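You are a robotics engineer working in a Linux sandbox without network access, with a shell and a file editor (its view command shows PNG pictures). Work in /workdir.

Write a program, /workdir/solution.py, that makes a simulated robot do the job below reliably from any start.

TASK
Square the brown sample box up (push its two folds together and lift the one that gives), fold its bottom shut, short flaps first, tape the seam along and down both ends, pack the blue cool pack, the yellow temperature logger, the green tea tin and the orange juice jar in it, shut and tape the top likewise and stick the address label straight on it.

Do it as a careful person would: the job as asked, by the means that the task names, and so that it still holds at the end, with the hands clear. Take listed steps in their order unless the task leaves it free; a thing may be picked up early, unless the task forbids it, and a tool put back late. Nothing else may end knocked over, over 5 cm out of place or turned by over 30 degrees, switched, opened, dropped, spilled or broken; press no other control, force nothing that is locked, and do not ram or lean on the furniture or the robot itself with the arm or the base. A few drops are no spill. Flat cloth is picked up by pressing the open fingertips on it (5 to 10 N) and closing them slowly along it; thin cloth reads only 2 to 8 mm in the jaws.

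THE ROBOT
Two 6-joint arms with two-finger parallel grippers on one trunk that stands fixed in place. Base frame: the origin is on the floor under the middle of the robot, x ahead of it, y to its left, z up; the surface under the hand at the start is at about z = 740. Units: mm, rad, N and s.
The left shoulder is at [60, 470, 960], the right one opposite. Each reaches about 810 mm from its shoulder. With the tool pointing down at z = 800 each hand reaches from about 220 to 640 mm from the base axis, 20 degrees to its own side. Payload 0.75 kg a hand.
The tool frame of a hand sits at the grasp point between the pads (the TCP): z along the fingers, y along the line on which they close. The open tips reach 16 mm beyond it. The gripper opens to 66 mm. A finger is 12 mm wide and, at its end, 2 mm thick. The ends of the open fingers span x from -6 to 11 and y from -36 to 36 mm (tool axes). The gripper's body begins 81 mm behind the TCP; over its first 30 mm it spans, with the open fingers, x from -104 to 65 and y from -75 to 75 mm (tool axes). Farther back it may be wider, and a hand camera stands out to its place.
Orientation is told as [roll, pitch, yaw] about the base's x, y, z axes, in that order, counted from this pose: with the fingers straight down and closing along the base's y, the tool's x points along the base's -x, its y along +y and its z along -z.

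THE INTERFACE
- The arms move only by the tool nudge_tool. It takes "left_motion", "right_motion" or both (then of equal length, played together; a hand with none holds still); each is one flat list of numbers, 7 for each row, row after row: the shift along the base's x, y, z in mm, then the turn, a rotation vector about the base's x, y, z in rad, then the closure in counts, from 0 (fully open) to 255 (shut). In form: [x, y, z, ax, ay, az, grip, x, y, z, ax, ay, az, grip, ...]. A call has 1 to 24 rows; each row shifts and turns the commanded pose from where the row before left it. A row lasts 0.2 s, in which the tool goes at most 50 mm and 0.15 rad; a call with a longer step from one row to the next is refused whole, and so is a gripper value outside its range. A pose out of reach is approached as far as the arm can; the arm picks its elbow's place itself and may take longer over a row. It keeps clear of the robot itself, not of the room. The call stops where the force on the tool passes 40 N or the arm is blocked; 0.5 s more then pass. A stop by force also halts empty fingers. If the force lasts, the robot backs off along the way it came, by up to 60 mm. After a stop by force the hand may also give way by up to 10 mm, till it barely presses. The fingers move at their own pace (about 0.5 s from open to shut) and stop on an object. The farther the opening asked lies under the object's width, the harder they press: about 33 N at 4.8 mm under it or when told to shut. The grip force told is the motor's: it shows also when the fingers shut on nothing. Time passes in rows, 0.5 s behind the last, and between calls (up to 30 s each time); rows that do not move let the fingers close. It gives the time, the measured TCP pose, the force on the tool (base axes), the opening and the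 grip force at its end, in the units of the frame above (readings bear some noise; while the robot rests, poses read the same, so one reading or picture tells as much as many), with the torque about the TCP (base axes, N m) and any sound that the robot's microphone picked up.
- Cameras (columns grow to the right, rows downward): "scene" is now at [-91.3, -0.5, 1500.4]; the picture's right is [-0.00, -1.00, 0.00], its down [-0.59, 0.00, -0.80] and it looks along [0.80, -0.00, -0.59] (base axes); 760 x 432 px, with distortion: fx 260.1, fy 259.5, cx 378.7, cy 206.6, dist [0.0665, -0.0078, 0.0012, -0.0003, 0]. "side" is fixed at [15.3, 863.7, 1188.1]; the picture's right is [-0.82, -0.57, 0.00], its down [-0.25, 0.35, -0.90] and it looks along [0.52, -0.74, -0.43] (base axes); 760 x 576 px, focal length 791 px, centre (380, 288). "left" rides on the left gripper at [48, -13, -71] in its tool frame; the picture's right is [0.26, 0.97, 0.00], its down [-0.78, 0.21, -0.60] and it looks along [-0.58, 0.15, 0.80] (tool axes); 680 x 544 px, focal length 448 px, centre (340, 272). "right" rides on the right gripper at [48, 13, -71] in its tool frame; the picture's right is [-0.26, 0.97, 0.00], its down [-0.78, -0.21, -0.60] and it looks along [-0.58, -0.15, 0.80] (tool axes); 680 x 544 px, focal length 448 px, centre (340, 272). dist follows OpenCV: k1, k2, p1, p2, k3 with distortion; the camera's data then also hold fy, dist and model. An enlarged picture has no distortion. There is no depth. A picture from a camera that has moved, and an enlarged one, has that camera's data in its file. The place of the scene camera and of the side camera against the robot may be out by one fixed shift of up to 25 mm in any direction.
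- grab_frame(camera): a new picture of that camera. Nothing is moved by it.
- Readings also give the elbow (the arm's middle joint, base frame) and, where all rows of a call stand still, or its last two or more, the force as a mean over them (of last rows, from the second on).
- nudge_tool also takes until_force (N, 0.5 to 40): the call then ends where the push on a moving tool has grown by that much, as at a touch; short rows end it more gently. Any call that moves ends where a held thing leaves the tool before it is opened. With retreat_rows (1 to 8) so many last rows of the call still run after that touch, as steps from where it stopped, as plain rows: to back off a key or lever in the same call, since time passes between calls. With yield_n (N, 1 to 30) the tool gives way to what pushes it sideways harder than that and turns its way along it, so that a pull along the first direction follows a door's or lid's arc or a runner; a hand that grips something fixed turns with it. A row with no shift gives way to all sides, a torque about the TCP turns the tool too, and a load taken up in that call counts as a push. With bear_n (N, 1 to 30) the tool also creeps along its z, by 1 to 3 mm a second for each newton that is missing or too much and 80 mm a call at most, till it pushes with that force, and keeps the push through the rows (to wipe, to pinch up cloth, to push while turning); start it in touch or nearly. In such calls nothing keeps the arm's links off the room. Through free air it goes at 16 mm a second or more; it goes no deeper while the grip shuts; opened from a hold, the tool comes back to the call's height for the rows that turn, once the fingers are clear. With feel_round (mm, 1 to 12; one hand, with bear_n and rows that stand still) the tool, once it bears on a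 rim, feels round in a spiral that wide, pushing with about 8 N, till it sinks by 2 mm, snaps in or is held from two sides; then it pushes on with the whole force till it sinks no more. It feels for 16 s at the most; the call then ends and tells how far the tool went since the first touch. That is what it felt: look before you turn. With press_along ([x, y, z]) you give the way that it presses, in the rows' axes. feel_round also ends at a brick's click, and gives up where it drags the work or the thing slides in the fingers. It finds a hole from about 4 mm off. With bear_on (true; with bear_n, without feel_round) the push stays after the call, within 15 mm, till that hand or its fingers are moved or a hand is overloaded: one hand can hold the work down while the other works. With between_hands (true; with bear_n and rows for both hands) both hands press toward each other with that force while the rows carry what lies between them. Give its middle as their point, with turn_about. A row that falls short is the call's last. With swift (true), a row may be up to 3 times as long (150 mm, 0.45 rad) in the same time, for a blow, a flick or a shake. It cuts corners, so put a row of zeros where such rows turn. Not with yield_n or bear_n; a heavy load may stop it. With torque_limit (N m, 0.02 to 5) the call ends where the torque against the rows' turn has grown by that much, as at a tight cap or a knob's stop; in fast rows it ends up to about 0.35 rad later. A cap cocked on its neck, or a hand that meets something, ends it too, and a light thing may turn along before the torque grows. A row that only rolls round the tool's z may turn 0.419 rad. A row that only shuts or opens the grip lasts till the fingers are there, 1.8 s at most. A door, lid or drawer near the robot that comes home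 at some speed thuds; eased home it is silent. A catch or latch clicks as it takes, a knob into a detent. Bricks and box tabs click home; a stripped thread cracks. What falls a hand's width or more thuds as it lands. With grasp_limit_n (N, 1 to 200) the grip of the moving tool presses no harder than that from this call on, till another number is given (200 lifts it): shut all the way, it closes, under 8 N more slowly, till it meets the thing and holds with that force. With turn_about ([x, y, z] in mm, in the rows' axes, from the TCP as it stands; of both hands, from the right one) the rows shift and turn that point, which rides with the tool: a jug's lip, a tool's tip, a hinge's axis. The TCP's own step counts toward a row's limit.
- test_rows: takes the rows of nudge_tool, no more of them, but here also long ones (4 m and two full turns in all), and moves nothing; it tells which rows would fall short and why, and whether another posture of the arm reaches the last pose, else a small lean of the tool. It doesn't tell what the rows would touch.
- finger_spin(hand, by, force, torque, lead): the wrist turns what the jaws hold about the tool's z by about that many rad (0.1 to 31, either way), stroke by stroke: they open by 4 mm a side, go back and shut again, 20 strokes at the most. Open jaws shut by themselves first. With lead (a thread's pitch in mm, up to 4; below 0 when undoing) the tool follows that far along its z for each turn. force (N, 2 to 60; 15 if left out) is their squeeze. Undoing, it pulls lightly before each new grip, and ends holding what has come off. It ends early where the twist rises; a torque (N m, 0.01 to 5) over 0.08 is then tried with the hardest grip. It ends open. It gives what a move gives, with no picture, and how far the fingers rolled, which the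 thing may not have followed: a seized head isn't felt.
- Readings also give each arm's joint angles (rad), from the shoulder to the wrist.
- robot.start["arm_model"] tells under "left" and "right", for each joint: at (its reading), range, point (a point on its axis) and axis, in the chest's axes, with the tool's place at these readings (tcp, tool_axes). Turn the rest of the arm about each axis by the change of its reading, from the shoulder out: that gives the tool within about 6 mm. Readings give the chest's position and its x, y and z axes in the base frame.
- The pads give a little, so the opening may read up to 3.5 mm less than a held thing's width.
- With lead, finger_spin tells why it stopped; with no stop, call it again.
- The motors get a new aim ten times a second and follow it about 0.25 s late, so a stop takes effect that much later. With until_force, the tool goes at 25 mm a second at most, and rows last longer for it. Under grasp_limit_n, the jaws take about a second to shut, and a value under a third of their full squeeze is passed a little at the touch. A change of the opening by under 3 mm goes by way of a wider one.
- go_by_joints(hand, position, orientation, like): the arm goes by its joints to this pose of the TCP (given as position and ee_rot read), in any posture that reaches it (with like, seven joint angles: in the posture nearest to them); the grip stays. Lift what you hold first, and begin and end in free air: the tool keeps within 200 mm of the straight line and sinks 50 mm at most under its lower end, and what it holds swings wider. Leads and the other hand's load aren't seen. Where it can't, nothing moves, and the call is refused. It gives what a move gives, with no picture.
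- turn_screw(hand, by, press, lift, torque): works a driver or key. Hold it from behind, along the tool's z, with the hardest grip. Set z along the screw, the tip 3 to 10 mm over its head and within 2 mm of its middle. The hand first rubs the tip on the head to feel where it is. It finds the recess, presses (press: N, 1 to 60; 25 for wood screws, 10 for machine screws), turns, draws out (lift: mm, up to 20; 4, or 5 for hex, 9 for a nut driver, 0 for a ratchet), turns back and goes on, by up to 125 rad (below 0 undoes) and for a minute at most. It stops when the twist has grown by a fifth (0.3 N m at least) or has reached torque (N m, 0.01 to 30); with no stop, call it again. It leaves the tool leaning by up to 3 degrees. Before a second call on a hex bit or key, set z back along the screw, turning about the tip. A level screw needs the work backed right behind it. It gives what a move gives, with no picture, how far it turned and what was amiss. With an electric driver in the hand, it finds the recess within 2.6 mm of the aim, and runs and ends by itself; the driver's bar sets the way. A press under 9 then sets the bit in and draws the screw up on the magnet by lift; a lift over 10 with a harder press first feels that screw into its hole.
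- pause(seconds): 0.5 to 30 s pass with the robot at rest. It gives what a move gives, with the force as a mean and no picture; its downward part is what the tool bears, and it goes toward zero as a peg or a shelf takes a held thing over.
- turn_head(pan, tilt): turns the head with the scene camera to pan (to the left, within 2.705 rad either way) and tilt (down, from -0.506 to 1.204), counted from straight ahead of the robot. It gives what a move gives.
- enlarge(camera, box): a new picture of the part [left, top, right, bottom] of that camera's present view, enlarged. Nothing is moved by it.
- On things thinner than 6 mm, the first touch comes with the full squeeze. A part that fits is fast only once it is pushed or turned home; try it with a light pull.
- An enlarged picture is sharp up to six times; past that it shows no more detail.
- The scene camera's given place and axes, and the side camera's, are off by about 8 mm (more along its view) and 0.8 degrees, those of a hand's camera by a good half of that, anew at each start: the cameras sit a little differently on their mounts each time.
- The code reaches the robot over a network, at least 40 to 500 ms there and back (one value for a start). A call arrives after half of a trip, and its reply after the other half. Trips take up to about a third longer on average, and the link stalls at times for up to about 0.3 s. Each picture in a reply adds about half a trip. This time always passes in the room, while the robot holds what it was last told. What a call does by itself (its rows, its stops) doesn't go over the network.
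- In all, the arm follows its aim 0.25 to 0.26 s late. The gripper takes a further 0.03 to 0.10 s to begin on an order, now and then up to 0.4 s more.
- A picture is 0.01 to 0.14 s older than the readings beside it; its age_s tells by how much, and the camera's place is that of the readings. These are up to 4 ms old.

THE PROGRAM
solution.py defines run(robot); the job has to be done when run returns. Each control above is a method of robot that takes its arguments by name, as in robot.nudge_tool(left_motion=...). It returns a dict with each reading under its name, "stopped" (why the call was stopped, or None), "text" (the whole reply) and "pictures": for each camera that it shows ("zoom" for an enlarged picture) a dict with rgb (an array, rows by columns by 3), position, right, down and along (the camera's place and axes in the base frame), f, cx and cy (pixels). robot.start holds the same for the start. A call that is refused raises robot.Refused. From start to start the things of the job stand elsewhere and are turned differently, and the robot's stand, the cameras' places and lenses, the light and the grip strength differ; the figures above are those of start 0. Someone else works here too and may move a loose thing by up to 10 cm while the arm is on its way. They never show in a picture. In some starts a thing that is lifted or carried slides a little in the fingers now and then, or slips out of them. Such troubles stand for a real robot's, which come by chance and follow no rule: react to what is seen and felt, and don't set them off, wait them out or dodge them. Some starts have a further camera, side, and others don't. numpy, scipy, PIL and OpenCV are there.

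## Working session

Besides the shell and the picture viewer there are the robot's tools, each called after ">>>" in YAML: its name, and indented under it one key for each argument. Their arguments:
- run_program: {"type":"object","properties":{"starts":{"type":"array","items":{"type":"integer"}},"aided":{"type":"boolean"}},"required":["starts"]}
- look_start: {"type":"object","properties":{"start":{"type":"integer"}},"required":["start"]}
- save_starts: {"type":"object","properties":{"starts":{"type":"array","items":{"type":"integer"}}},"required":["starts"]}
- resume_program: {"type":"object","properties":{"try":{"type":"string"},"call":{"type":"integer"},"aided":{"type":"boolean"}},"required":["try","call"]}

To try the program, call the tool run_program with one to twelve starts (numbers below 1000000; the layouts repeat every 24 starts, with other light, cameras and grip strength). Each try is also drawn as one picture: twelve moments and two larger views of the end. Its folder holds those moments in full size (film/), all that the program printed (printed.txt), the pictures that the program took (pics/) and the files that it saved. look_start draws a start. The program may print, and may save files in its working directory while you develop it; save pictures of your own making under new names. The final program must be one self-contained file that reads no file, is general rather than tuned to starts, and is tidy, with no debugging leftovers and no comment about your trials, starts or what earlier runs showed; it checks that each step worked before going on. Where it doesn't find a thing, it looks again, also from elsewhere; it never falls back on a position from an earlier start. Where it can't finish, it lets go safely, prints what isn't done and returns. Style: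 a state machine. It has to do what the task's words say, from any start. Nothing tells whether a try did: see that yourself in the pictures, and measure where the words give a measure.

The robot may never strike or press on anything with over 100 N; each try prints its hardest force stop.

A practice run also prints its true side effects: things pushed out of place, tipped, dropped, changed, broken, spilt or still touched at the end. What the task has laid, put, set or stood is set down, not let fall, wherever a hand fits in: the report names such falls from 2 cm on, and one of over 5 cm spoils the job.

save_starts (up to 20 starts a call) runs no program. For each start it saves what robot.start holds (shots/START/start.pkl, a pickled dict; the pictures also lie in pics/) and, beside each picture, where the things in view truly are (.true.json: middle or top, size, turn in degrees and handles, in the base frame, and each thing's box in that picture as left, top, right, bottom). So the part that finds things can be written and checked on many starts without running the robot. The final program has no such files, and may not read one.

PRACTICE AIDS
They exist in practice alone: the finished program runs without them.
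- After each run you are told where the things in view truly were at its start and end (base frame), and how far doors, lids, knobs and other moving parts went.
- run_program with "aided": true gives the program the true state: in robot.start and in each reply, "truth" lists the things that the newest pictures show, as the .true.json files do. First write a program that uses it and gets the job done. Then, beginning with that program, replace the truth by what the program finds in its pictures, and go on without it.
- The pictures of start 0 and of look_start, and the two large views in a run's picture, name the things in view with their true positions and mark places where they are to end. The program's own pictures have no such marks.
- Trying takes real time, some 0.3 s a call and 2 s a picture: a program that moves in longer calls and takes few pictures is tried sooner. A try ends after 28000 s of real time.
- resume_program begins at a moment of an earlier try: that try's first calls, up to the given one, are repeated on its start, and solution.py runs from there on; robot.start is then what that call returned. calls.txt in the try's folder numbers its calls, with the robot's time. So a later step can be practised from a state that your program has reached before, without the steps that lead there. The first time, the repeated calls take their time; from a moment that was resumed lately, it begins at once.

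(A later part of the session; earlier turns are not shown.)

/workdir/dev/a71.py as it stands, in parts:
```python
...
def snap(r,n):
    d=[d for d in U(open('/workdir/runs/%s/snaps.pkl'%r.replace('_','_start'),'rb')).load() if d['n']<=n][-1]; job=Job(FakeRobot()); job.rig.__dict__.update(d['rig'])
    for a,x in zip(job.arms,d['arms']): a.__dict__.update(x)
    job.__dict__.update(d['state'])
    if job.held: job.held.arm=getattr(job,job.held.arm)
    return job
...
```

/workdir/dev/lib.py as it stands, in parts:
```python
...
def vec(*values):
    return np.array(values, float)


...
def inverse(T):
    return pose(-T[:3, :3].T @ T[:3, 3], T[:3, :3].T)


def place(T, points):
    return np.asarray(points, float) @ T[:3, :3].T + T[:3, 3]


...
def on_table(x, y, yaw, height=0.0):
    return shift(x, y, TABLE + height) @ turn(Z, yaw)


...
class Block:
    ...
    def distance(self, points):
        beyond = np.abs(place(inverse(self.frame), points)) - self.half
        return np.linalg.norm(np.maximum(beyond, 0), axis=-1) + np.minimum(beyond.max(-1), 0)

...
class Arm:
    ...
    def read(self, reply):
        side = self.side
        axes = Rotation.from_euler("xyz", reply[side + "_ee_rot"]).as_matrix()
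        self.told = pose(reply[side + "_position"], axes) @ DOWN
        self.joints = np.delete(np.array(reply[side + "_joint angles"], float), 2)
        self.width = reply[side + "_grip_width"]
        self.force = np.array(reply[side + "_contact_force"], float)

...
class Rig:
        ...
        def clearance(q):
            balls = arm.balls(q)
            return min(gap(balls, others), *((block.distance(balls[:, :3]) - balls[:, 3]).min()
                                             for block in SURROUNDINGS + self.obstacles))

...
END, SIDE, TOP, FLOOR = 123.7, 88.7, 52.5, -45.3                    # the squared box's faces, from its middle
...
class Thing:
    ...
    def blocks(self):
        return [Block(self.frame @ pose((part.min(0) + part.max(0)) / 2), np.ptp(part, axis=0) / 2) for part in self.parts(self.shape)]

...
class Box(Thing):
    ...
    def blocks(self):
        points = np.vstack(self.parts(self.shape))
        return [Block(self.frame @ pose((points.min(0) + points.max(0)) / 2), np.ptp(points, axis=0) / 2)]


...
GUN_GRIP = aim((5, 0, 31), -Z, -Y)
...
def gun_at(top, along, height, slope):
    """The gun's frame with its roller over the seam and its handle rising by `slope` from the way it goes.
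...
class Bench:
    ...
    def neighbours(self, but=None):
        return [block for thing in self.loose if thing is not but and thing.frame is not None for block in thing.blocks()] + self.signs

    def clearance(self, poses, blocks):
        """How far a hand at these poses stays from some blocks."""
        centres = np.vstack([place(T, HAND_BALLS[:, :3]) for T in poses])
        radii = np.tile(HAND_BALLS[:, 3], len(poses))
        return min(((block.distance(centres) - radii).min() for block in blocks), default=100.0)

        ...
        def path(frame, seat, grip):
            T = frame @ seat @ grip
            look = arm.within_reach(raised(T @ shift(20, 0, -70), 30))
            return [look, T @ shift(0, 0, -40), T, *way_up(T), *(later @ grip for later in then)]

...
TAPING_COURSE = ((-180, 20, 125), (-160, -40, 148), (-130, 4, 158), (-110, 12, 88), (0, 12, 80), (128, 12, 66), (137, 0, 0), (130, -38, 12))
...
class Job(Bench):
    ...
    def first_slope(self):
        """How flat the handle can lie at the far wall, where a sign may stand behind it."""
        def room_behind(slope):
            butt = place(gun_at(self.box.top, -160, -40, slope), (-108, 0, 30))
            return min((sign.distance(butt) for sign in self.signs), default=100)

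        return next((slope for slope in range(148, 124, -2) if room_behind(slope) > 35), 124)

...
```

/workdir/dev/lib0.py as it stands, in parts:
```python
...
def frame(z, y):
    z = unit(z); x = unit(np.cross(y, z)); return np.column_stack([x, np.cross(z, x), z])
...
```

```bash
cd /workdir && cat dev/job.py; cat dev/x1.py; cat b; cat ed.py; cat dry.py | head -120
```

```text
_tc,_so,_tr,_att=tape_contrast,Box.stands_out,Arm.trail,Job.attempt; TROUBLES=[]
def tape_contrast(v,f,p):
    if DRY: return np.ones(len(p))*(STATE['state']!='check_turned')
    r=_tc(v,f,p); note('  M',STATE['rig'].n,'tape' if v.joints is not None else 'strip',(r*10).round().astype(int)); return r
_ab=areas_in_box
def areas_in_box(*a): r=[999]*4 if DRY else _ab(*a); note('  M',STATE['rig'].n,'in box',[int(x) for x in r]); return r
def _x(s,*a): r=0 if DRY else _so(s,*a); note('  M',STATE['rig'].n,'short flap %.2f'%r); return r
def _y(s): r=_tr(s)*(not DRY); note('  M',STATE['rig'].n,'trail',r); return r
def _z(s,f,*a):
    def g(*a):
        try: return f(*a)
        except Exception as e:
            TROUBLES.append(e); note('  T',s.rig.n,f.__name__,e); print(s.rig.n,end=' ')
            if not isinstance(e,Trouble): print([(x.name,x.lineno) for x in traceback.extract_tb(e.__traceback__)[1:]])
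            if isinstance(e,Trouble): e.args=(str(e).split(';')[0].replace(' (the readings are from after the stop)',''),)
            raise
    g.__name__=f.__name__; return _att(s,g,*a)
Box.stands_out,Arm.trail,Job.attempt=_x,_y,_z
MAXT=9; STOP=None; FITS=[]
def name_of(t): return next((n for n in TRUTH if n.endswith(t.name)),None)
def flaps(): return ' '.join(f"{''.join(w[0] for w in n.split())}={t['now']:.0f}" for n,t in sorted(TRUTH.items()) if 'now' in t and (abs(t['now'])>.5))
def vs_truth(job,t,frame):
    if 'gauge' not in STATE or not TRUTH: return ''
    g=STATE['gauge']
    if t is job.box:
        I=inverse(t.centre)@g
        return ' '.join(f"{n[0]}{n[1]}{place(I,TRUTH[n]['centre'])}" for n in('brown sample box','back wall','left wall','right wall') if n in TRUTH)+' '+flaps()
    n=name_of(t)
    if not n: return 'no truth'
    x=TRUTH[n]; c=place(inverse(frame)@g,x['centre'])
    if t is job.gun: return f"true off {c-(ROLL+(-36.8,-10,-1))} {place(inverse(frame)@g,x['handles'][0])-ROLL-(-130.6,-26.6,-1)} tilt {x['tilt']}"
    return f"true off {c} yaw {wrap(x['yaw']+heading(g[:,0])-heading(frame[:,0]),90):.1f} tilt {x['tilt']}"
_fit=Thing.fit
def _f(s,views,guess,*a,**k):
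    if DRY: return (0. if s.name=='address label' and STATE['state']=='lay_label' else 1.),guess,s.shape
    r=_fit(s,views,guess,*a,**k)
    if STATE['state']=='check_label' and s.name!='box': print('label q %.1f'%r[0],six(inverse(guess)@r[1])[[0,1,5]])
    if not k or k.get('reaches')==s.reaches or ('dice' in k or k.get('reaches')==s.reaches[-3:]) and r[0]>s.last: s.last=r[0]; FITS.append(dict(n=STATE['rig'].n,state=STATE['state'],name=s.name,views=[getattr(v,'tag',None) for v in views],shaded=[np.packbits(v.shaded) for v in views],guess=guess,args=a,shape=s.shape.copy(),play=s.play.copy(),stage=getattr(s,"stage",None),r=copy.deepcopy(r),gauge=STATE.get('gauge')))
    return r
Thing.fit=_f; Thing.last=0
def _si(s,view):
    q=s.fit([view],s.frame,(8,8,0,0,0,6),(8,5))[0]; note('  M',STATE['rig'].n,'shows',s.name.replace('tape','the'),'%.2f'%q,vs_truth(type('J',(),dict(box=None,gun=STATE['gun'])),s,s.frame)); return q>s.glimpse
Thing.shows_in=_si
_keep=keep
def keep(view,tag): _keep(view,tag); view.tag=tag
_see,_held,_roll,_cal=Bench.glance,Bench.see_gun_in_hand,Job.roll,calibrate
def _s(s,t,arm=None,**k):
    d=_see(s,t,arm,**k); note(' ',s.rig.n,'see',t.name,'q %.2f %s'%(t.last,'' if d else 'LOST'),t.frame[:2,3],'%.1f'%heading(t.frame[:,0]),t.shape if len(t.shape) else '',vs_truth(s,t,t.frame)); return d
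def _h(s,*a):
    g=s.held.grip; r=_held(s,*a); h=s.held; note(' ',s.rig.n,'held',h.thing.name,'q %.2f'%r,six(g@inverse(h.grip)),'w',h.arm.width,vs_truth(s,h.thing,h.arm.now@inverse(h.grip))); return r
def _r(s,*a,**k): _roll(s,*a,**k); note('   ',s.rig.n,'roll',np.array(a[-1]),k.get('push',''),'->',place(inverse(s.box.top)@s.right.now@inverse(s.held.grip),ROLLER),'w',s.right.width,'q4 %.2f'%s.right.joints[4])
_press=Rig.press
def _pr(s,f):
    _press(s,f); note('   ',s.n,'press',*[f"{a.side[0]} {np.linalg.norm(a.push):.0f}N off {place(a.now,a.push_point)-place(a.goal,a.push_point)} F {a.force}" for a in f])
Bench.glance,Bench.see_gun_in_hand,Job.roll,Rig.press=_s,_h,_r,_pr
_reach=Arm.reach
def _re(s,poses,near):
    try: return _reach(s,poses,near)
    except Trouble:
        t=s.track(poses,near); m=np.minimum(t-JOINT_LOW,JOINT_HIGH-t)+SHORTFALL; i,j=np.unravel_index(m.argmin(),m.shape); b=STATE['box'].frame
        print('  q%d=%.2f at %d/%d'%(j,t[i,j],i,len(t)),'/'.join(f.name for f in traceback.extract_stack()[-6:-1]),b is not None and np.r_[b[:2,3],heading(b[:,0])].round()); raise
Arm.reach=_re
def six(T): return np.r_[T[:3,3],np.degrees(rotvec_of(T[:3,:3]))]
def make_job(rig):
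    job=Job(rig.robot if rig.robot.start['time_s']==0 else type('R',(),dict(start=pickle.load(open('/workdir/shots/3/start.pkl','rb')))))
    Thing.way_home=None; Thing.astray=False
    if 'loose' in STATE: STATE.setdefault('packed',sum(t not in STATE['loose'] for t in STATE['goods']))
    for k,v in job.__dict__.items(): STATE.setdefault(k,v)
    STATE.update(rig=rig,left=rig.left,right=rig.right,arms=rig.arms); job.__dict__=STATE; return job
def dry_world(job):
    def spot(s,view):
        n=name_of(s)
        if s is job.box: return .9+.1*(s.stage=='bottom'),s.frame,s.shape
        if n is None: return 1.,job.box.frame@shift(0,-420,0),s.shape
        x=TRUTH[n]; F=on_table(*x['centre'][:2],x['yaw']+90*(s is job.label)); return 1.,F@shift(-44,-15.6,0) if s is job.gun else F,s.shape
    c=Bench.carry; dice=np.random.default_rng()
    def carry(s,*a): c(s,*a); s.box.frame=s.box.frame@twist(dice.uniform(-1,1,6)*(9,9,0,0,0,3.5))@turn(Z,-1.2*s.packed*(a[1][1,0]>.5))
    Bench.carry=carry; Box.spot=Thing.spot=spot; j=Rig.jaws; p=Bench.pick
    def pick(s,arm,t,seats,grips,width,*a,**k): s.rig.robot.floor={arm.side:width}; return p(s,arm,t,seats,grips,width,*a,**k)
    Bench.pick=pick
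def start_hook(job): pass
def main(rig,S,tag):
    job=make_job(rig); T0=dict(TRUTH)
    if DRY: dry_world(job)
    start_hook(job)
    try:
        while job.state not in('done',STOP):
            note('==',job.state,job.box.stage,'call',rig.n,'t',round(rig.t),'cpu %.0f'%time.process_time()); old=job.state
            job.advance()
            if len(TROUBLES)>MAXT*(not DRY): print('EXC too many troubles'); break
            if old=='survey' and 'left wall' in T0: STATE['gauge']=job.box.frame@shift(0,35,0)@inverse(on_table(*T0['left wall']['centre'][:2],T0['inside']['yaw']+90)); note('gauge',six(STATE['gauge']))
            rig.call('pause',seconds=0.5); _snap(rig)
    finally: print('ended in',job.state,job.box.stage,'call',rig.n,*(['TQ',*('%s %s %s %s %.1f;'%(*k,v) for k,v in TQ.items())] if TQ else [])); pickle.dump(FITS,open('fits.pkl','wb'))
def tq(a,q):
    elbow,wrist,axes,tool=a.links(q); hand=pose(wrist+HAND*tool[:,2],tool)@a.mirror
    t=lambda f,at: np.cross(at-SHOULDER,f)@axes[1]/1000
    return t(-7.8*Z,SHOULDER+about_z(q[0])@about_y(q[1])@vec(20.7,0,226.5))+t(-7.2*Z,elbow+.63*(wrist-elbow))+t(-6.9*Z,wrist+tool@vec(-20,0,100))+t(-a.load[0]*Z,place(hand,a.load[1]))+t(-place(a.mirror,a.pushing),place(hand,a.push_point))
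TQ={}; _rt=Arm.row_to
def _rw(a,q):
    if q[1]<a.aim_joints[1]-.004 and 'box' in STATE:
        t=tq(a,q); k=(a.side[0],STATE['state'],STATE['box'].stage[0],'near' if q[0]>1 else 'far')
        if t>TQ.get(k,10.2): TQ[k]=round(float(t),1)
    return _rt(a,q)
Arm.row_to=_rw
_fp=Bench.finds_in_place
def _fip(s,t,goals,arm=None):
    if arm:
        p=goals[arm]; c=s.clearance(finely(p[:4]),Thing.blocks(s.box)),s.clearance(p[1:3],s.neighbours(t)); note('  M',s.rig.n,'room',t.name,'box %.0f others %.0f ease %.2f'%(*c,arm.ease(p)[0]))
        if DRY and (c[0]<30 or c[1]<5): print('ROOM',t.name,'%.0f %.0f'%c)
    return _fp(s,t,goals,arm)
Bench.finds_in_place=_fip
def start_hook(job):
    rig=job.rig
    def L(t):
        v=look(rig,job.box.centre[:3,3],170); print(t,*[np.round(a.trail(),1) for a in rig.arms],*[a.force for a in rig.arms],*[TRUTH[n]['centre'] for n in ('left wall','right wall','back wall') if n in TRUTH],flaps())
    L(0)
    for a in rig.arms: rig.hand_view(a)
    for d in ((0,0,15),(5,6,0),(5,6,0),(5,6,0),(0,0,-16)):
        rig.move({a:shift(*d)@a.goal for a in rig.arms},speed=80,rest=0); L(d)
    job.state='done'
#!/bin/bash
# b [experiment.py] : build solution.py (final form without argument) and dev/lib.py
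cd /workdir
python3 - "$@" <<'P'
import sys,glob
src='\n\n\n'.join(open(f).read().strip('\n') for f in sorted(glob.glob('src/*.py')))+'\n'
open('dev/lib.py','w').write(src+open('dev/off.py').read())
if len(sys.argv)>1: src+=open('dev/tail.py').read()+''.join(open(f).read() for f in sys.argv[1:])
compile(src,'solution.py','exec'); open('solution.py','w').write(src)
P
def sub(f,*pairs):
    f=[g for g in __import__('glob').glob('/workdir/src/*.py') if g.split('/')[-1].startswith(str(f))][0] if isinstance(f,int) else '/workdir/'+f
    s=open(f).read()
    for a,b in zip(pairs[::2],pairs[1::2]):
        assert s.count(a)==1,(s.count(a),a)
        s=s.replace(a,b)
    open(f,'w').write(s)
def redef(f,name,text):
    """replace def/class `name` (top level or method) by text"""
    import re,glob
    f=[g for g in glob.glob('/workdir/src/*.py') if g.split('/')[-1].startswith(str(f))][0]; s=open(f).read()
    m=list(re.finditer(r'^( *)(def|class) %s\b.*\n(?:(?:\1 +.*)?\n)*'%name,s,re.M)); assert len(m)==1,(name,len(m)); m=m[0]
    body=m.group(0); tail=body[len(body.rstrip('\n')):]
    open(f,'w').write(s[:m.start()]+(text.strip('\n')+tail if text else '')+s[m.end():])
#!/usr/bin/env python3
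"""dry.py START [checkpoint-tag]: runs solution.py (dev build) on a purely kinematic stand-in, to catch slips and reach problems."""
import sys,os,pickle,glob,json,runpy,numpy as np
from scipy.spatial.transform import Rotation
D='/tmp/dry/'+sys.argv[1]; os.makedirs(D,exist_ok=True); os.chdir(D)
G={'__name__':'sol'}; exec(compile(open('/workdir/solution.py').read(),'/workdir/solution.py','exec'),G)
st=int(sys.argv[1]); tag=sys.argv[2] if len(sys.argv)>2 else None
class Fake:
    class Refused(Exception): pass
    floor={}
    def __init__(s):
        s.start=pickle.load(open(f'/workdir/shots/{st%24}/start.pkl','rb')); s.r=dict(s.start); s.A={h:G['Arm'](h,s.start) for h in('left','right')}; s.c={h:a.command for h,a in s.A.items()}
        s.truth=[t for f in glob.glob(f'/workdir/shots/{st%24}/pics/*.true.json') for t in json.load(open(f))['things']]; s.start['truth']=s.truth
    def rep(s,p={}): return dict(s.r,pictures=p,text='time',stopped=None,truth=s.truth)
    def nudge_tool(s,**k):
        for h,a in s.A.items():
            if h+'_motion' not in k: continue
            if 'rig' in globals(): b=getattr(rig,h); a.pushing,a.load,a.push_point=b.pushing,b.load,b.push_point
            rows=np.reshape(k[h+'_motion'],(-1,7)); assert len(rows)<=24; n=len(rows); q0=a.ideal_joints(s.c[h],a.joints)
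            for w in rows:
                assert np.linalg.norm(w[:3])<=50 and np.linalg.norm(w[3:6])<=.15
                s.c[h]=G['stepped'](s.c[h],w[:6]); q=a.ideal_joints(s.c[h],q0)
                if abs(q-q0).max()>.45: print('JUMP',G['STATE'].get('state'),h,q0,q)
                q0=q; q=q+a.sag(q); a.joints=np.clip(a.joints,q-G['DEAD_BAND'],q+G['DEAD_BAND'])
            T=a.ideal_pose(a.joints); s.r[h+'_position']=list(T[:3,3]); s.r[h+'_ee_rot']=list(Rotation.from_matrix((T@G['DOWN'])[:3,:3]).as_euler('xyz')); s.r[h+'_joint angles']=list(np.insert(a.joints,2,0)); s.r[h+'_grip_width']=max(66*(1-w[6]/255),s.floor.get(h,0))
        s.r['time_s']+=n*.2+.8; return s.rep()
    def go_by_joints(s,hand,position,orientation,like):
        if os.environ.get('J'): print('JOINTS',G['STATE'].get('state'),hand,np.round(s.A[hand].joints,2).tolist(),np.round(np.delete(like,2),2).tolist(),np.round(position),np.round(orientation,3).tolist())
        s.c[hand]=G['pose'](position,Rotation.from_euler('xyz',orientation).as_matrix())@G['DOWN']; s.A[hand].joints=np.delete(like,2); return s.nudge_tool(**{hand+'_motion':[0]*6+[255*(1-s.r[hand+'_grip_width']/66)]})
    def grab_frame(s,camera): return s.rep({camera:s.start['pictures'][camera]})
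    def enlarge(s,camera,box): return s.rep({'zoom':s.start['pictures'][camera]})
    def __getattr__(s,n): return lambda **k:s.rep()
r=Fake(); G['keep']=lambda*a:0; G['mark']=lambda rig,tag,/,**k:print('mark',tag,rig.n,round(rig.t)); G['tr']=lambda*a:0
if os.environ.get('Q','1')=='1': G['show']=lambda*a:0
rig=G['restore'](r); S=G['STATE']
T=G['TRUTH']; flat=G['on_table'](*T['left wall']['centre'][:2],T['inside']['yaw']+90)@G['shift'](0,-120,0)
G['calibrate']=lambda *a:flat; G['spot_flat_box']=lambda *a:flat
if tag:
    if ':' in tag: d=[d for d in G['snaps'](glob.glob('/workdir/runs/%s_start%d/snaps.pkl'%(tag.split(':')[0],st))[0]) if d['n']<=int(tag.split(':')[1])][-1]; print('snapshot at call',d['n'])
    else: d=[d for f in sorted(glob.glob('/workdir/cache/*_*_*.pkl'),key=os.path.getmtime) for d in [pickle.load(open(f,'rb'))] if d['tag']==tag][-1]; d['state']['tag']=tag
    G['apply_snap'](rig,d); tag=S.get('tag')
    for a,x in zip(rig.arms,d['arms']): a.__dict__.update(x); a.bias[:]=0; a.restart(); r.c[a.side]=a.command; r.A[a.side].joints=a.joints
    r.nudge_tool(left_motion=[0]*7,right_motion=[0]*7)
G['DRY']=True
_room=G['room']; BAD=[]
def room(t):
    r=_room(t); t=np.atleast_2d(t)
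    if r<0: BAD.append((round(r,2),t[0],t[len(t)//2],t[-1]))
    return r
G['room']=room
import traceback
def hook(t,e,tb): print('DRY FAIL',repr(e),[(f.name,f.lineno) for f in traceback.extract_tb(tb)[1:]],BAD[-1:] if 'reach' in str(e) else '')
sys.excepthook=hook
G['main'](rig,S,tag); print('dry ok',rig.n,'calls',round(rig.t),'s')
```

```bash
cd /workdir && cat dev/a71.py | head -30; cat dev/a90.py | head -30; grep -n "== tape" runs/066_*/notes.txt | head -40; cat dev/tail.py | wc
```

```text
import sys; sys.path.insert(0,'/workdir/dev')
import lib
from lib import *
class U(pickle.Unpickler):
    def persistent_load(s,n): return getattr(lib,n)
def snap(r,n):
    d=[d for d in U(open('/workdir/runs/%s/snaps.pkl'%r.replace('_','_start'),'rb')).load() if d['n']<=n][-1]; job=Job(FakeRobot()); job.rig.__dict__.update(d['rig'])
    for a,x in zip(job.arms,d['arms']): a.__dict__.update(x)
    job.__dict__.update(d['state'])
    if job.held: job.held.arm=getattr(job,job.held.arm)
    return job
if __name__=='__main__':
    np.set_printoptions(precision=2)
    job=snap('055_19',155); a=job.right
    def play(tr,*x,**k):
        for q in tr[a][:10]: print(q,a.pose_at(q)[:3,3].round(),round(gap(a.balls(q),job.left.balls(job.left.joints))))
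        sys.exit()
    job.rig.play=play; print(a.aim_joints,a.joints,a.load_balls.round().tolist()); job.put_back()
import sys; sys.path.insert(0,'/workdir/dev')
from a71 import *
r,side,a,b=sys.argv[1],sys.argv[2],int(sys.argv[3]),int(sys.argv[4])
job=snap(r,a-1); arm=getattr(job,side); T=arm.command; q=arm.aim_joints; B=job.box.blocks()[0]
print('q',q,'box',job.box.frame[:2,3],job.box.shape)
for n,name,k,rep,pics in pickle.load(open('/workdir/runs/'+r.replace('_','_start')+'/log.pkl','rb')):
    if a<=n<=b:
        print(n,name,rep['time_s'],rep['text'][:160].split('\n')[0] if rep['stopped'] or 'reach' in rep['text'] else '',np.delete(rep[side+'_joint angles'],2))
        if name=='nudge_tool':
            for i,row in enumerate(np.reshape(k[side+'_motion'],(-1,7))):
                T=stepped(T,row[:6]); q=arm.ideal_joints(T,q); bl=arm.balls(q); d=B.distance(bl[:,:3])-bl[:,3]
                if i%2==0: print('  ',T[:3,3],q,'clear %.0f ball %d'%(d.min(),d.argmin()))
runs/066_start100/notes.txt:48:== tape bottom call 165 t 330 cpu 19
runs/066_start100/notes.txt:183:== tape top call 482 t 930 cpu 35
runs/066_start101/notes.txt:44:== tape bottom call 156 t 285 cpu 19
runs/066_start101/notes.txt:167:== tape top call 413 t 744 cpu 30
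runs/066_start102/notes.txt:44:== tape bottom call 153 t 325 cpu 18
runs/066_start102/notes.txt:172:== tape top call 443 t 914 cpu 32
runs/066_start103/notes.txt:48:== tape bottom call 163 t 332 cpu 21
runs/066_start103/notes.txt:118:== tape bottom call 272 t 563 cpu 27
runs/066_start103/notes.txt:174:== tape bottom call 351 t 730 cpu 32
runs/066_start103/notes.txt:299:== tape top call 616 t 1252 cpu 45
runs/066_start105/notes.txt:48:== tape bottom call 164 t 331 cpu 19
runs/066_start105/notes.txt:181:== tape top call 467 t 923 cpu 38
runs/066_start106/notes.txt:48:== tape bottom call 162 t 288 cpu 20
runs/066_start106/notes.txt:174:== tape top call 432 t 739 cpu 32
runs/066_start109/notes.txt:44:== tape bottom call 155 t 293 cpu 17
runs/066_start109/notes.txt:165:== tape top call 419 t 773 cpu 29
runs/066_start117/notes.txt:48:== tape bottom call 162 t 293 cpu 18
runs/066_start96/notes.txt:44:== tape bottom call 155 t 301 cpu 18
runs/066_start96/notes.txt:168:== tape top call 442 t 833 cpu 30
runs/066_start96/notes.txt:193:== tape top call 501 t 943 cpu 33
runs/066_start96/notes.txt:217:== tape top call 555 t 1046 cpu 36
runs/066_start96/notes.txt:241:== tape top call 610 t 1151 cpu 39
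runs/066_start96/notes.txt:264:== tape top call 660 t 1251 cpu 42
runs/066_start97/notes.txt:48:== tape bottom call 169 t 291 cpu 19
runs/066_start97/notes.txt:169:== tape top call 425 t 745 cpu 32
runs/066_start98/notes.txt:48:== tape bottom call 165 t 313 cpu 22
runs/066_start98/notes.txt:174:== tape top call 442 t 833 cpu 37
runs/066_start99/notes.txt:48:== tape bottom call 163 t 367 cpu 22
runs/066_start99/notes.txt:169:== tape top call 424 t 932 cpu 35
     76     372    5244
```

```bash
cd /workdir && cat > dev/a95.py <<'E'
import sys,re; sys.path.insert(0,'/workdir/dev')
from a71 import *
for run in sys.argv[1:]:
  for f in sorted(glob.glob('/workdir/runs/%s_start*/notes.txt'%run)):
    r=f.split('/')[-2].replace('_start','_'); seen=set()
    for st,n in re.findall(r'== tape (\w+) call (\d+)',open(f).read()):
        if st in seen: continue
        seen.add(st)
        try: job=snap(r,int(n))
        except Exception as e: print(r,e); continue
        out=[]
        for s in (148,140,132,124):
            T=gun_at(job.box.top,-160,-40,s)
            things=[b for t in job.loose if t.frame is not None for b in t.blocks()]
            g=place(T,np.vstack(job.gun.solids))
            out.append('%4.0f/%3.0f/%3.0f'%(job.clearance([T@job.held.grip],things),job.clearance([T@job.held.grip],job.signs),min(b.distance(g).min() for b in things)))
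        print(r,st[0],job.box.frame[:2,3].round(),'first',job.first_slope(),*out)
E
python3 dev/a95.py 065 066
```

```text
065_11 b [387. -27.] first 148   62/260/ 84   89/274/ 93  114/289/104  139/305/117
065_11 t [388. -13.] first 148   -6/186/110   11/202/111   32/218/114   55/236/119
065_12 b [360. -44.] first 148   88/204/200  110/213/206  132/223/214  155/233/223
065_12 t [363. -40.] first 148   25/154/192   42/162/206   61/170/209   82/179/214
065_14 b [357.  47.] first 148  102/175/230  119/181/233  136/189/237  153/198/242
065_14 t [349.  48.] first 148   47/153/228   55/156/230   66/161/231   80/167/234
065_15 b [369.  -6.] first 148  104/237/181  128/253/186  151/271/193  174/289/200
065_15 t [371. -13.] first 148  -12/179/187    5/195/188   22/212/190   39/229/193
065_16 b [355. -31.] first 148   75/215/130  100/231/138  126/249/148  153/267/160
065_16 t [363. -22.] first 148    5/151/134   27/168/135   50/186/139   74/204/145
065_17 b [362. -43.] first 148   88/184/195  110/199/201  132/216/209  154/234/219
065_17 t [364. -43.] first 148   22/125/188   40/141/199   60/159/202   81/177/208
065_18 b [353. -41.] first 148   90/161/209  112/177/214  133/195/221  154/214/229
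065_18 t [356. -33.] first 148   27/106/223   45/123/224   64/141/226   84/161/230
065_20 b [353. -42.] first 148   96/169/221  118/185/226  139/203/233  161/222/241
065_20 t [353. -37.] first 148   42/111/236   58/127/237   77/145/240   97/165/244
065_21 b [353. -41.] first 148  114/256/226  135/272/231  156/290/239  178/307/249
065_22 b [350. -25.] first 148   89/190/185  112/206/191  134/223/198  157/242/207
065_22 t [355. -21.] first 148   13/131/197   35/147/198   57/165/200   80/183/205
065_23 b [352. -44.] first 148   83/149/161  106/165/167  128/183/176  149/201/186
065_23 t [353. -39.] first 148    1/ 99/161   23/115/162   45/134/165   67/151/170
065_8 b [360. -34.] first 148   82/223/190  104/239/194  124/256/199  143/272/205
065_8 t [362. -30.] first 148   13/167/199   30/183/201   48/200/202   66/217/205
066_100 b [386. -43.] first 148   75/174/146  100/190/153  125/208/162  151/226/172
066_100 t [386. -38.] first 148    6/123/139   28/139/147   51/157/150   74/176/156
066_101 b [355. -42.] first 148   72/273/139   95/285/147  119/298/156  141/311/167
066_101 t [356. -38.] first 148    5/218/146   25/230/147   46/243/150   67/256/155
066_102 b [392. -43.] first 148  110/203/253  131/220/257  152/238/263  174/258/271
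066_102 t [393. -39.] first 148   66/149/263   79/165/264   96/184/266  114/204/270
066_103 b [351. -44.] first 148   81/119/194  103/135/199  124/153/205  145/171/212
066_103 t [356. -41.] first 148    1/ 68/196   21/ 84/197   42/102/199   64/120/203
066_105 b [353. -42.] first 148   98/124/229  120/138/234  142/154/241  165/170/248
066_105 t [355. -39.] first 148   38/ 81/226   55/ 93/227   76/108/230   98/124/234
066_106 b [354. -41.] first 148  100/159/219  122/175/224  144/192/231  166/211/240
066_106 t [356. -37.] first 148   38/116/215   55/131/216   73/148/219   94/166/224
066_109 b [363. -47.] first 148   65/288/133   89/302/140  114/317/148  139/333/159
066_109 t [363. -39.] first 148   -1/227/146   22/241/147   44/257/150   67/274/155
066_117 b [352. -42.] first 148  115/258/224  135/274/229  156/291/237  177/308/247
066_96 b [393. -42.] first 148   64/288/ 64   90/294/ 75  116/301/ 88  141/307/102
066_96 t [396. -39.] first 148  -17/249/ 59   10/253/ 60   37/258/ 63   63/262/ 70
066_97 b [356.  25.] first 148   82/116/177  104/132/183  124/150/189  145/169/198
066_97 t [352.  27.] first 148   -0/ 70/177   22/ 86/178   43/105/180   64/124/185
066_98 b [395. -41.] first 148  100/105/251  120/121/255  139/139/260  160/157/267
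066_98 t [394. -42.] first 148   49/ 56/253   60/ 72/255   75/ 90/256   92/108/260
066_99 b [365.  19.] first 148   86/144/181  106/160/185  125/177/190  145/196/196
066_99 t [360.  25.] first 148    5/106/174   23/121/175   42/138/177   62/157/180
```

```bash
cd /workdir; grep -h "roll \[-160" runs/0[456]*/notes.txt | awk '{print $5}' | sort | uniq -c; grep -l "roll \[-160.  -[0-9]*.  1[23]" runs/0[456]*/notes.txt
```

```text
     26 120]
      2 143]
      1 144]
     91 148]
```

```bash
cd /workdir && cat > dev/a96.py <<'E'
import sys,re; sys.path.insert(0,'/workdir/dev')
from a71 import *
for run in sys.argv[1:]:
  for f in sorted(glob.glob('/workdir/runs/%s_start*/notes.txt'%run)):
    r=f.split('/')[-2].replace('_start','_'); seen=set()
    for st,n in re.findall(r'== tape (top) call (\d+)',open(f).read())[:1]:
        self=snap(r,int(n)); best=vec(356,-40); out=[]
        def parts(frame):
            free = min((block.distance(place(frame, 10 * Z)) for block in self.neighbours()+self.gun.blocks()), default=300)
            taping = gun_at(frame @ inverse(self.box.frame) @ self.box.top, *TAPING_COURSE[1]) @ GUN_GRIP
            return free,self.clearance([taping], self.neighbours(self.gun))
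        F=[on_table(x, y, np.interp(y, (-50, 50), (53, 61))) for x in range(356, 397, 10) for y in range(-50, 51, 10)]
        P=[parts(f) for f in F]
        for w in (0,.5,.8):
            i=max(range(len(F)),key=lambda i:min(P[i][0],185)+w*min(P[i][1]-12,0)+min(F[i][0, 3] - self.table_edge - SIDE, 0) - 0.3 * np.linalg.norm(F[i][:2, 3] - best))
            out.append('| %4.0f %4.0f free %3.0f hand %3.0f'%(*F[i][:2,3],*P[i]))
        print('%8s'%r,self.label.frame[:2,3].round(),*out)
E
python3 dev/a96.py 065 066; for r in 065_15 065_11 066_109 066_97; do n=$(grep "== tape top" runs/${r/_/_start}/notes.txt | head -1 | awk '{print $5}'); ./lg $r $((n+1)) $((n+4)) | cut -c1-200; echo; done
```

```text
  065_11 [ 511. -392.] |  396  -10 free 191 hand -11 |  396  -10 free 191 hand -11 |  396  -10 free 191 hand -11
  065_12 [ 492. -532.] |  366  -40 free 193 hand  29 |  366  -40 free 193 hand  29 |  366  -40 free 193 hand  29
  065_14 [ 353. -341.] |  356   50 free 181 hand  31 |  356   50 free 181 hand  31 |  356   50 free 181 hand  31
  065_15 [ 397. -405.] |  376  -10 free 188 hand  -8 |  376   10 free 208 hand  10 |  386   10 free 207 hand  14
  065_16 [ 558. -464.] |  366  -20 free 184 hand   9 |  366  -20 free 184 hand   9 |  356  -20 free 190 hand  14
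  065_17 [ 493. -530.] |  366  -40 free 203 hand  29 |  366  -40 free 203 hand  29 |  366  -40 free 203 hand  29
  065_18 [ 369. -489.] |  356  -40 free 249 hand  20 |  356  -40 free 249 hand  20 |  356  -40 free 249 hand  20
  065_20 [ 404. -543.] |  356  -40 free 287 hand  43 |  356  -40 free 287 hand  43 |  356  -40 free 287 hand  43
  065_22 [ 451. -511.] |  356  -20 free 191 hand  19 |  356  -20 free 191 hand  19 |  356  -20 free 191 hand  19
  065_23 [ 448. -493.] |  356  -40 free 205 hand  -0 |  356  -30 free 215 hand   8 |  356  -30 free 215 hand   8
   065_8 [ 412. -495.] |  366  -30 free 192 hand   6 |  366  -20 free 200 hand  14 |  366  -20 free 200 hand  14
 066_100 [ 563. -476.] |  386  -40 free 204 hand  10 |  386  -50 free 194 hand  12 |  386  -50 free 194 hand  12
 066_101 [ 487. -500.] |  356  -40 free 245 hand   5 |  356  -30 free 254 hand  13 |  356  -30 free 254 hand  13
 066_102 [ 423. -566.] |  396  -40 free 274 hand  70 |  396  -40 free 274 hand  70 |  396  -40 free 274 hand  70
 066_103 [ 381. -503.] |  356  -40 free 209 hand   2 |  356  -30 free 219 hand  12 |  356  -30 free 219 hand  12
 066_105 [ 455. -578.] |  356  -40 free 285 hand  45 |  356  -40 free 285 hand  45 |  356  -40 free 285 hand  45
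 066_106 [ 439. -545.] |  356  -40 free 281 hand  45 |  356  -40 free 281 hand  45 |  356  -40 free 281 hand  45
 066_109 [ 493. -499.] |  366  -40 free 270 hand  -1 |  366  -20 free 289 hand  10 |  366  -20 free 289 hand  10
  066_96 [ 563. -415.] |  396  -40 free 213 hand -29 |  396   40 free 261 hand  10 |  396   40 free 261 hand  10
  066_97 [ 446. -403.] |  356   30 free 186 hand  -4 |  356   50 free 204 hand  14 |  356   50 free 204 hand  14
  066_98 [ 390. -548.] |  396  -40 free 284 hand  49 |  396  -40 free 284 hand  49 |  396  -40 free 284 hand  49
  066_99 [ 409. -385.] |  366   20 free 189 hand  -6 |  396   20 free 185 hand  15 |  396   20 free 185 hand  15
525 894 l tip [336.4   5.2 847.7] off [-0.6 -3.8 -1.3] r[ 0.1 -0.2 -1. ] F[-4.5  5.5 31.6] w66 q4 -0.50 | r tip [ 634.7 -204.3  872.7] off [2.1 0.1 4.6] r[-0.2 -0.3 -0.2] F[-5.5 -2.   1.8] w22 q4 -1.1
526 895 l tip [336.4   5.2 847.7] off [-0.6 -3.8 -1.3] r[ 0.1 -0.2 -1. ] F[-4.4  5.3 32.3] w66 q4 -0.50 | r tip [ 633.9 -204.2  871.4] off [1.3 0.2 3.3] r[ 0.5 -0.3 -0.1] F[ 1.  -0.4 -0.8] w22 q4 -1.1
527 896 l tip [336.4   5.2 847.7] off [-0.6 -3.8 -1.3] r[ 0.  -0.2 -1. ] F[-4.4  5.7 31.9] w66 q4 -0.50 | r tip [ 633.1 -204.   867.7] off [ 0.4  0.4 -0.4] r[-0. -0.  0.] F[ 1.2  0.2 -1.8] w22 q4 -1.1
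528 898 l tip [336.4   5.2 847.7] off [-0.6 -3.8 -1.3] r[ 0.  -0.2 -1. ] F[-4.3  6.  31.5] w66 q4 -0.50 | r tip [ 615.9 -195.4  862.4] off [ 3.6 -4.3 -5.7] r[-0.6 -0.1 -0.6] F[  9.    2.  -10.6] w22 q

450 986 l tip [357.4   4.  848.1] off [ 1.8 -3.  -0.9] r[-0.2 -0.4 -0.3] F[-2.8  5.6 32.7] w65 q4 0.51 | r tip [ 658.5 -200.9  873.4] off [2.1 0.9 3. ] r[-0.2  0.   0.3] F[-9.  -1.5  0.1] w22 q4 -1.11
451 988 l tip [357.4   4.  848.1] off [ 1.8 -3.  -0.9] r[-0.2 -0.4 -0.3] F[-2.9  5.2 32.5] w65 q4 0.51 | r tip [ 656.8 -201.7  871.9] off [0.4 0.2 1.5] r[-0.  -0.1  0.1] F[ 3.2  1.3 -1.8] w22 q4 -1.13
452 990 l tip [357.4   4.  848.1] off [ 1.8 -3.  -0.9] r[-0.2 -0.4 -0.3] F[-4.   6.5 32.1] w65 q4 0.51 | r tip [ 638.6 -193.1  860.2] off [  2.8  -4.1 -10.2] r[-0.1  0.6 -0.5] F[ 10.9   0.4 -10.7] w22
453 991 l tip [357.4   4.  848.1] off [ 1.8 -3.  -0.9] r[-0.2 -0.4 -0.3] F[-4.5  7.1 34.2] w65 q4 0.51 | r tip [ 636.7 -190.2  862.4] off [ 0.9 -1.1 -8. ] r[-0.1  0.5 -0.3] F[13.9 -3.  -9.9] w22 q4 -1

420 775 l tip [329.6 -19.4 846.3] off [-1.2 -3.6 -2.7] r[ 0.2 -0.3 -0.5] F[-2.3  5.7 29.7] w66 q4 -0.47 | r tip [ 618.6 -243.1  868.9] off [-0.5 -0.1  3.1] r[-0.2 -0.3  0.2] F[-7.6 -0.7  0.1] w22 q4 -
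421 776 l tip [329.6 -19.5 846.3] off [-1.2 -3.7 -2.7] r[ 0.2 -0.3 -0.5] F[-2.8  6.  29.6] w66 q4 -0.47 | r tip [ 618.6 -242.2  867.1] off [-0.6  0.8  1.2] r[-0.2 -0.2  0.3] F[-6.9 -1.4  0. ] w22 q4 -
422 778 l tip [329.6 -19.5 846.4] off [-1.2 -3.7 -2.6] r[ 0.2 -0.3 -0.5] F[-2.6  6.5 30.1] w66 q4 -0.47 | r tip [ 603.2 -231.8  861.4] off [ 3.9 -3.  -4.4] r[-0.1 -0.  -0.6] F[  8.3   0.4 -10. ] w22 q
423 779 l tip [329.6 -19.5 846.3] off [-1.2 -3.7 -2.7] r[ 0.2 -0.3 -0.5] F[-3.1  7.7 31.3] w66 q4 -0.47 | r tip [ 602.1 -231.8  863.1] off [ 2.7 -3.  -2.7] r[ 0.1 -0.  -0.8] F[ 13.1  -3.8 -10.5] w22 q

426 747 l tip [320.8  43.6 848.2] off [ 2.2 -2.3 -0.8] r[-0.1  0.  -0.1] F[-4.3  4.4 29.8] w65 q4 -0.50 | r tip [ 628.6 -151.9  869. ] off [2.9 1.3 2.4] r[ 0.3 -0.1 -0. ] F[-6.3 -1.5 -0.2] w22 q4 -1.0
427 748 l tip [320.8  43.6 848.2] off [ 2.2 -2.3 -0.8] r[-0.1  0.  -0.1] F[-3.3  4.2 29.1] w65 q4 -0.50 | r tip [ 626.4 -152.4  865.5] off [ 0.7  0.7 -1.1] r[-0.1  0.1  0.1] F[ 3.3  1.3 -4.1] w22 q4 -
428 749 l tip [320.8  43.6 848.2] off [ 2.2 -2.3 -0.8] r[-0.1  0.  -0.1] F[-4.2  5.5 29.9] w65 q4 -0.50 | r tip [ 609.1 -143.4  860.9] off [ 4.3 -2.4 -5.7] r[-0.2  0.2 -0.5] F[ 9.5  0.7 -9.7] w22 q4 -
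429 751 l tip [320.7  43.6 848.2] off [ 2.1 -2.2 -0.8] r[-0.1  0.  -0.1] F[-4.2  5.2 30.9] w65 q4 -0.50 | r tip [ 608.  -143.3  861.6] off [ 3.2 -2.4 -4.9] r[ 0.   0.2 -0.5] F[11.9 -3.6 -8.5] w22 q4 -
```

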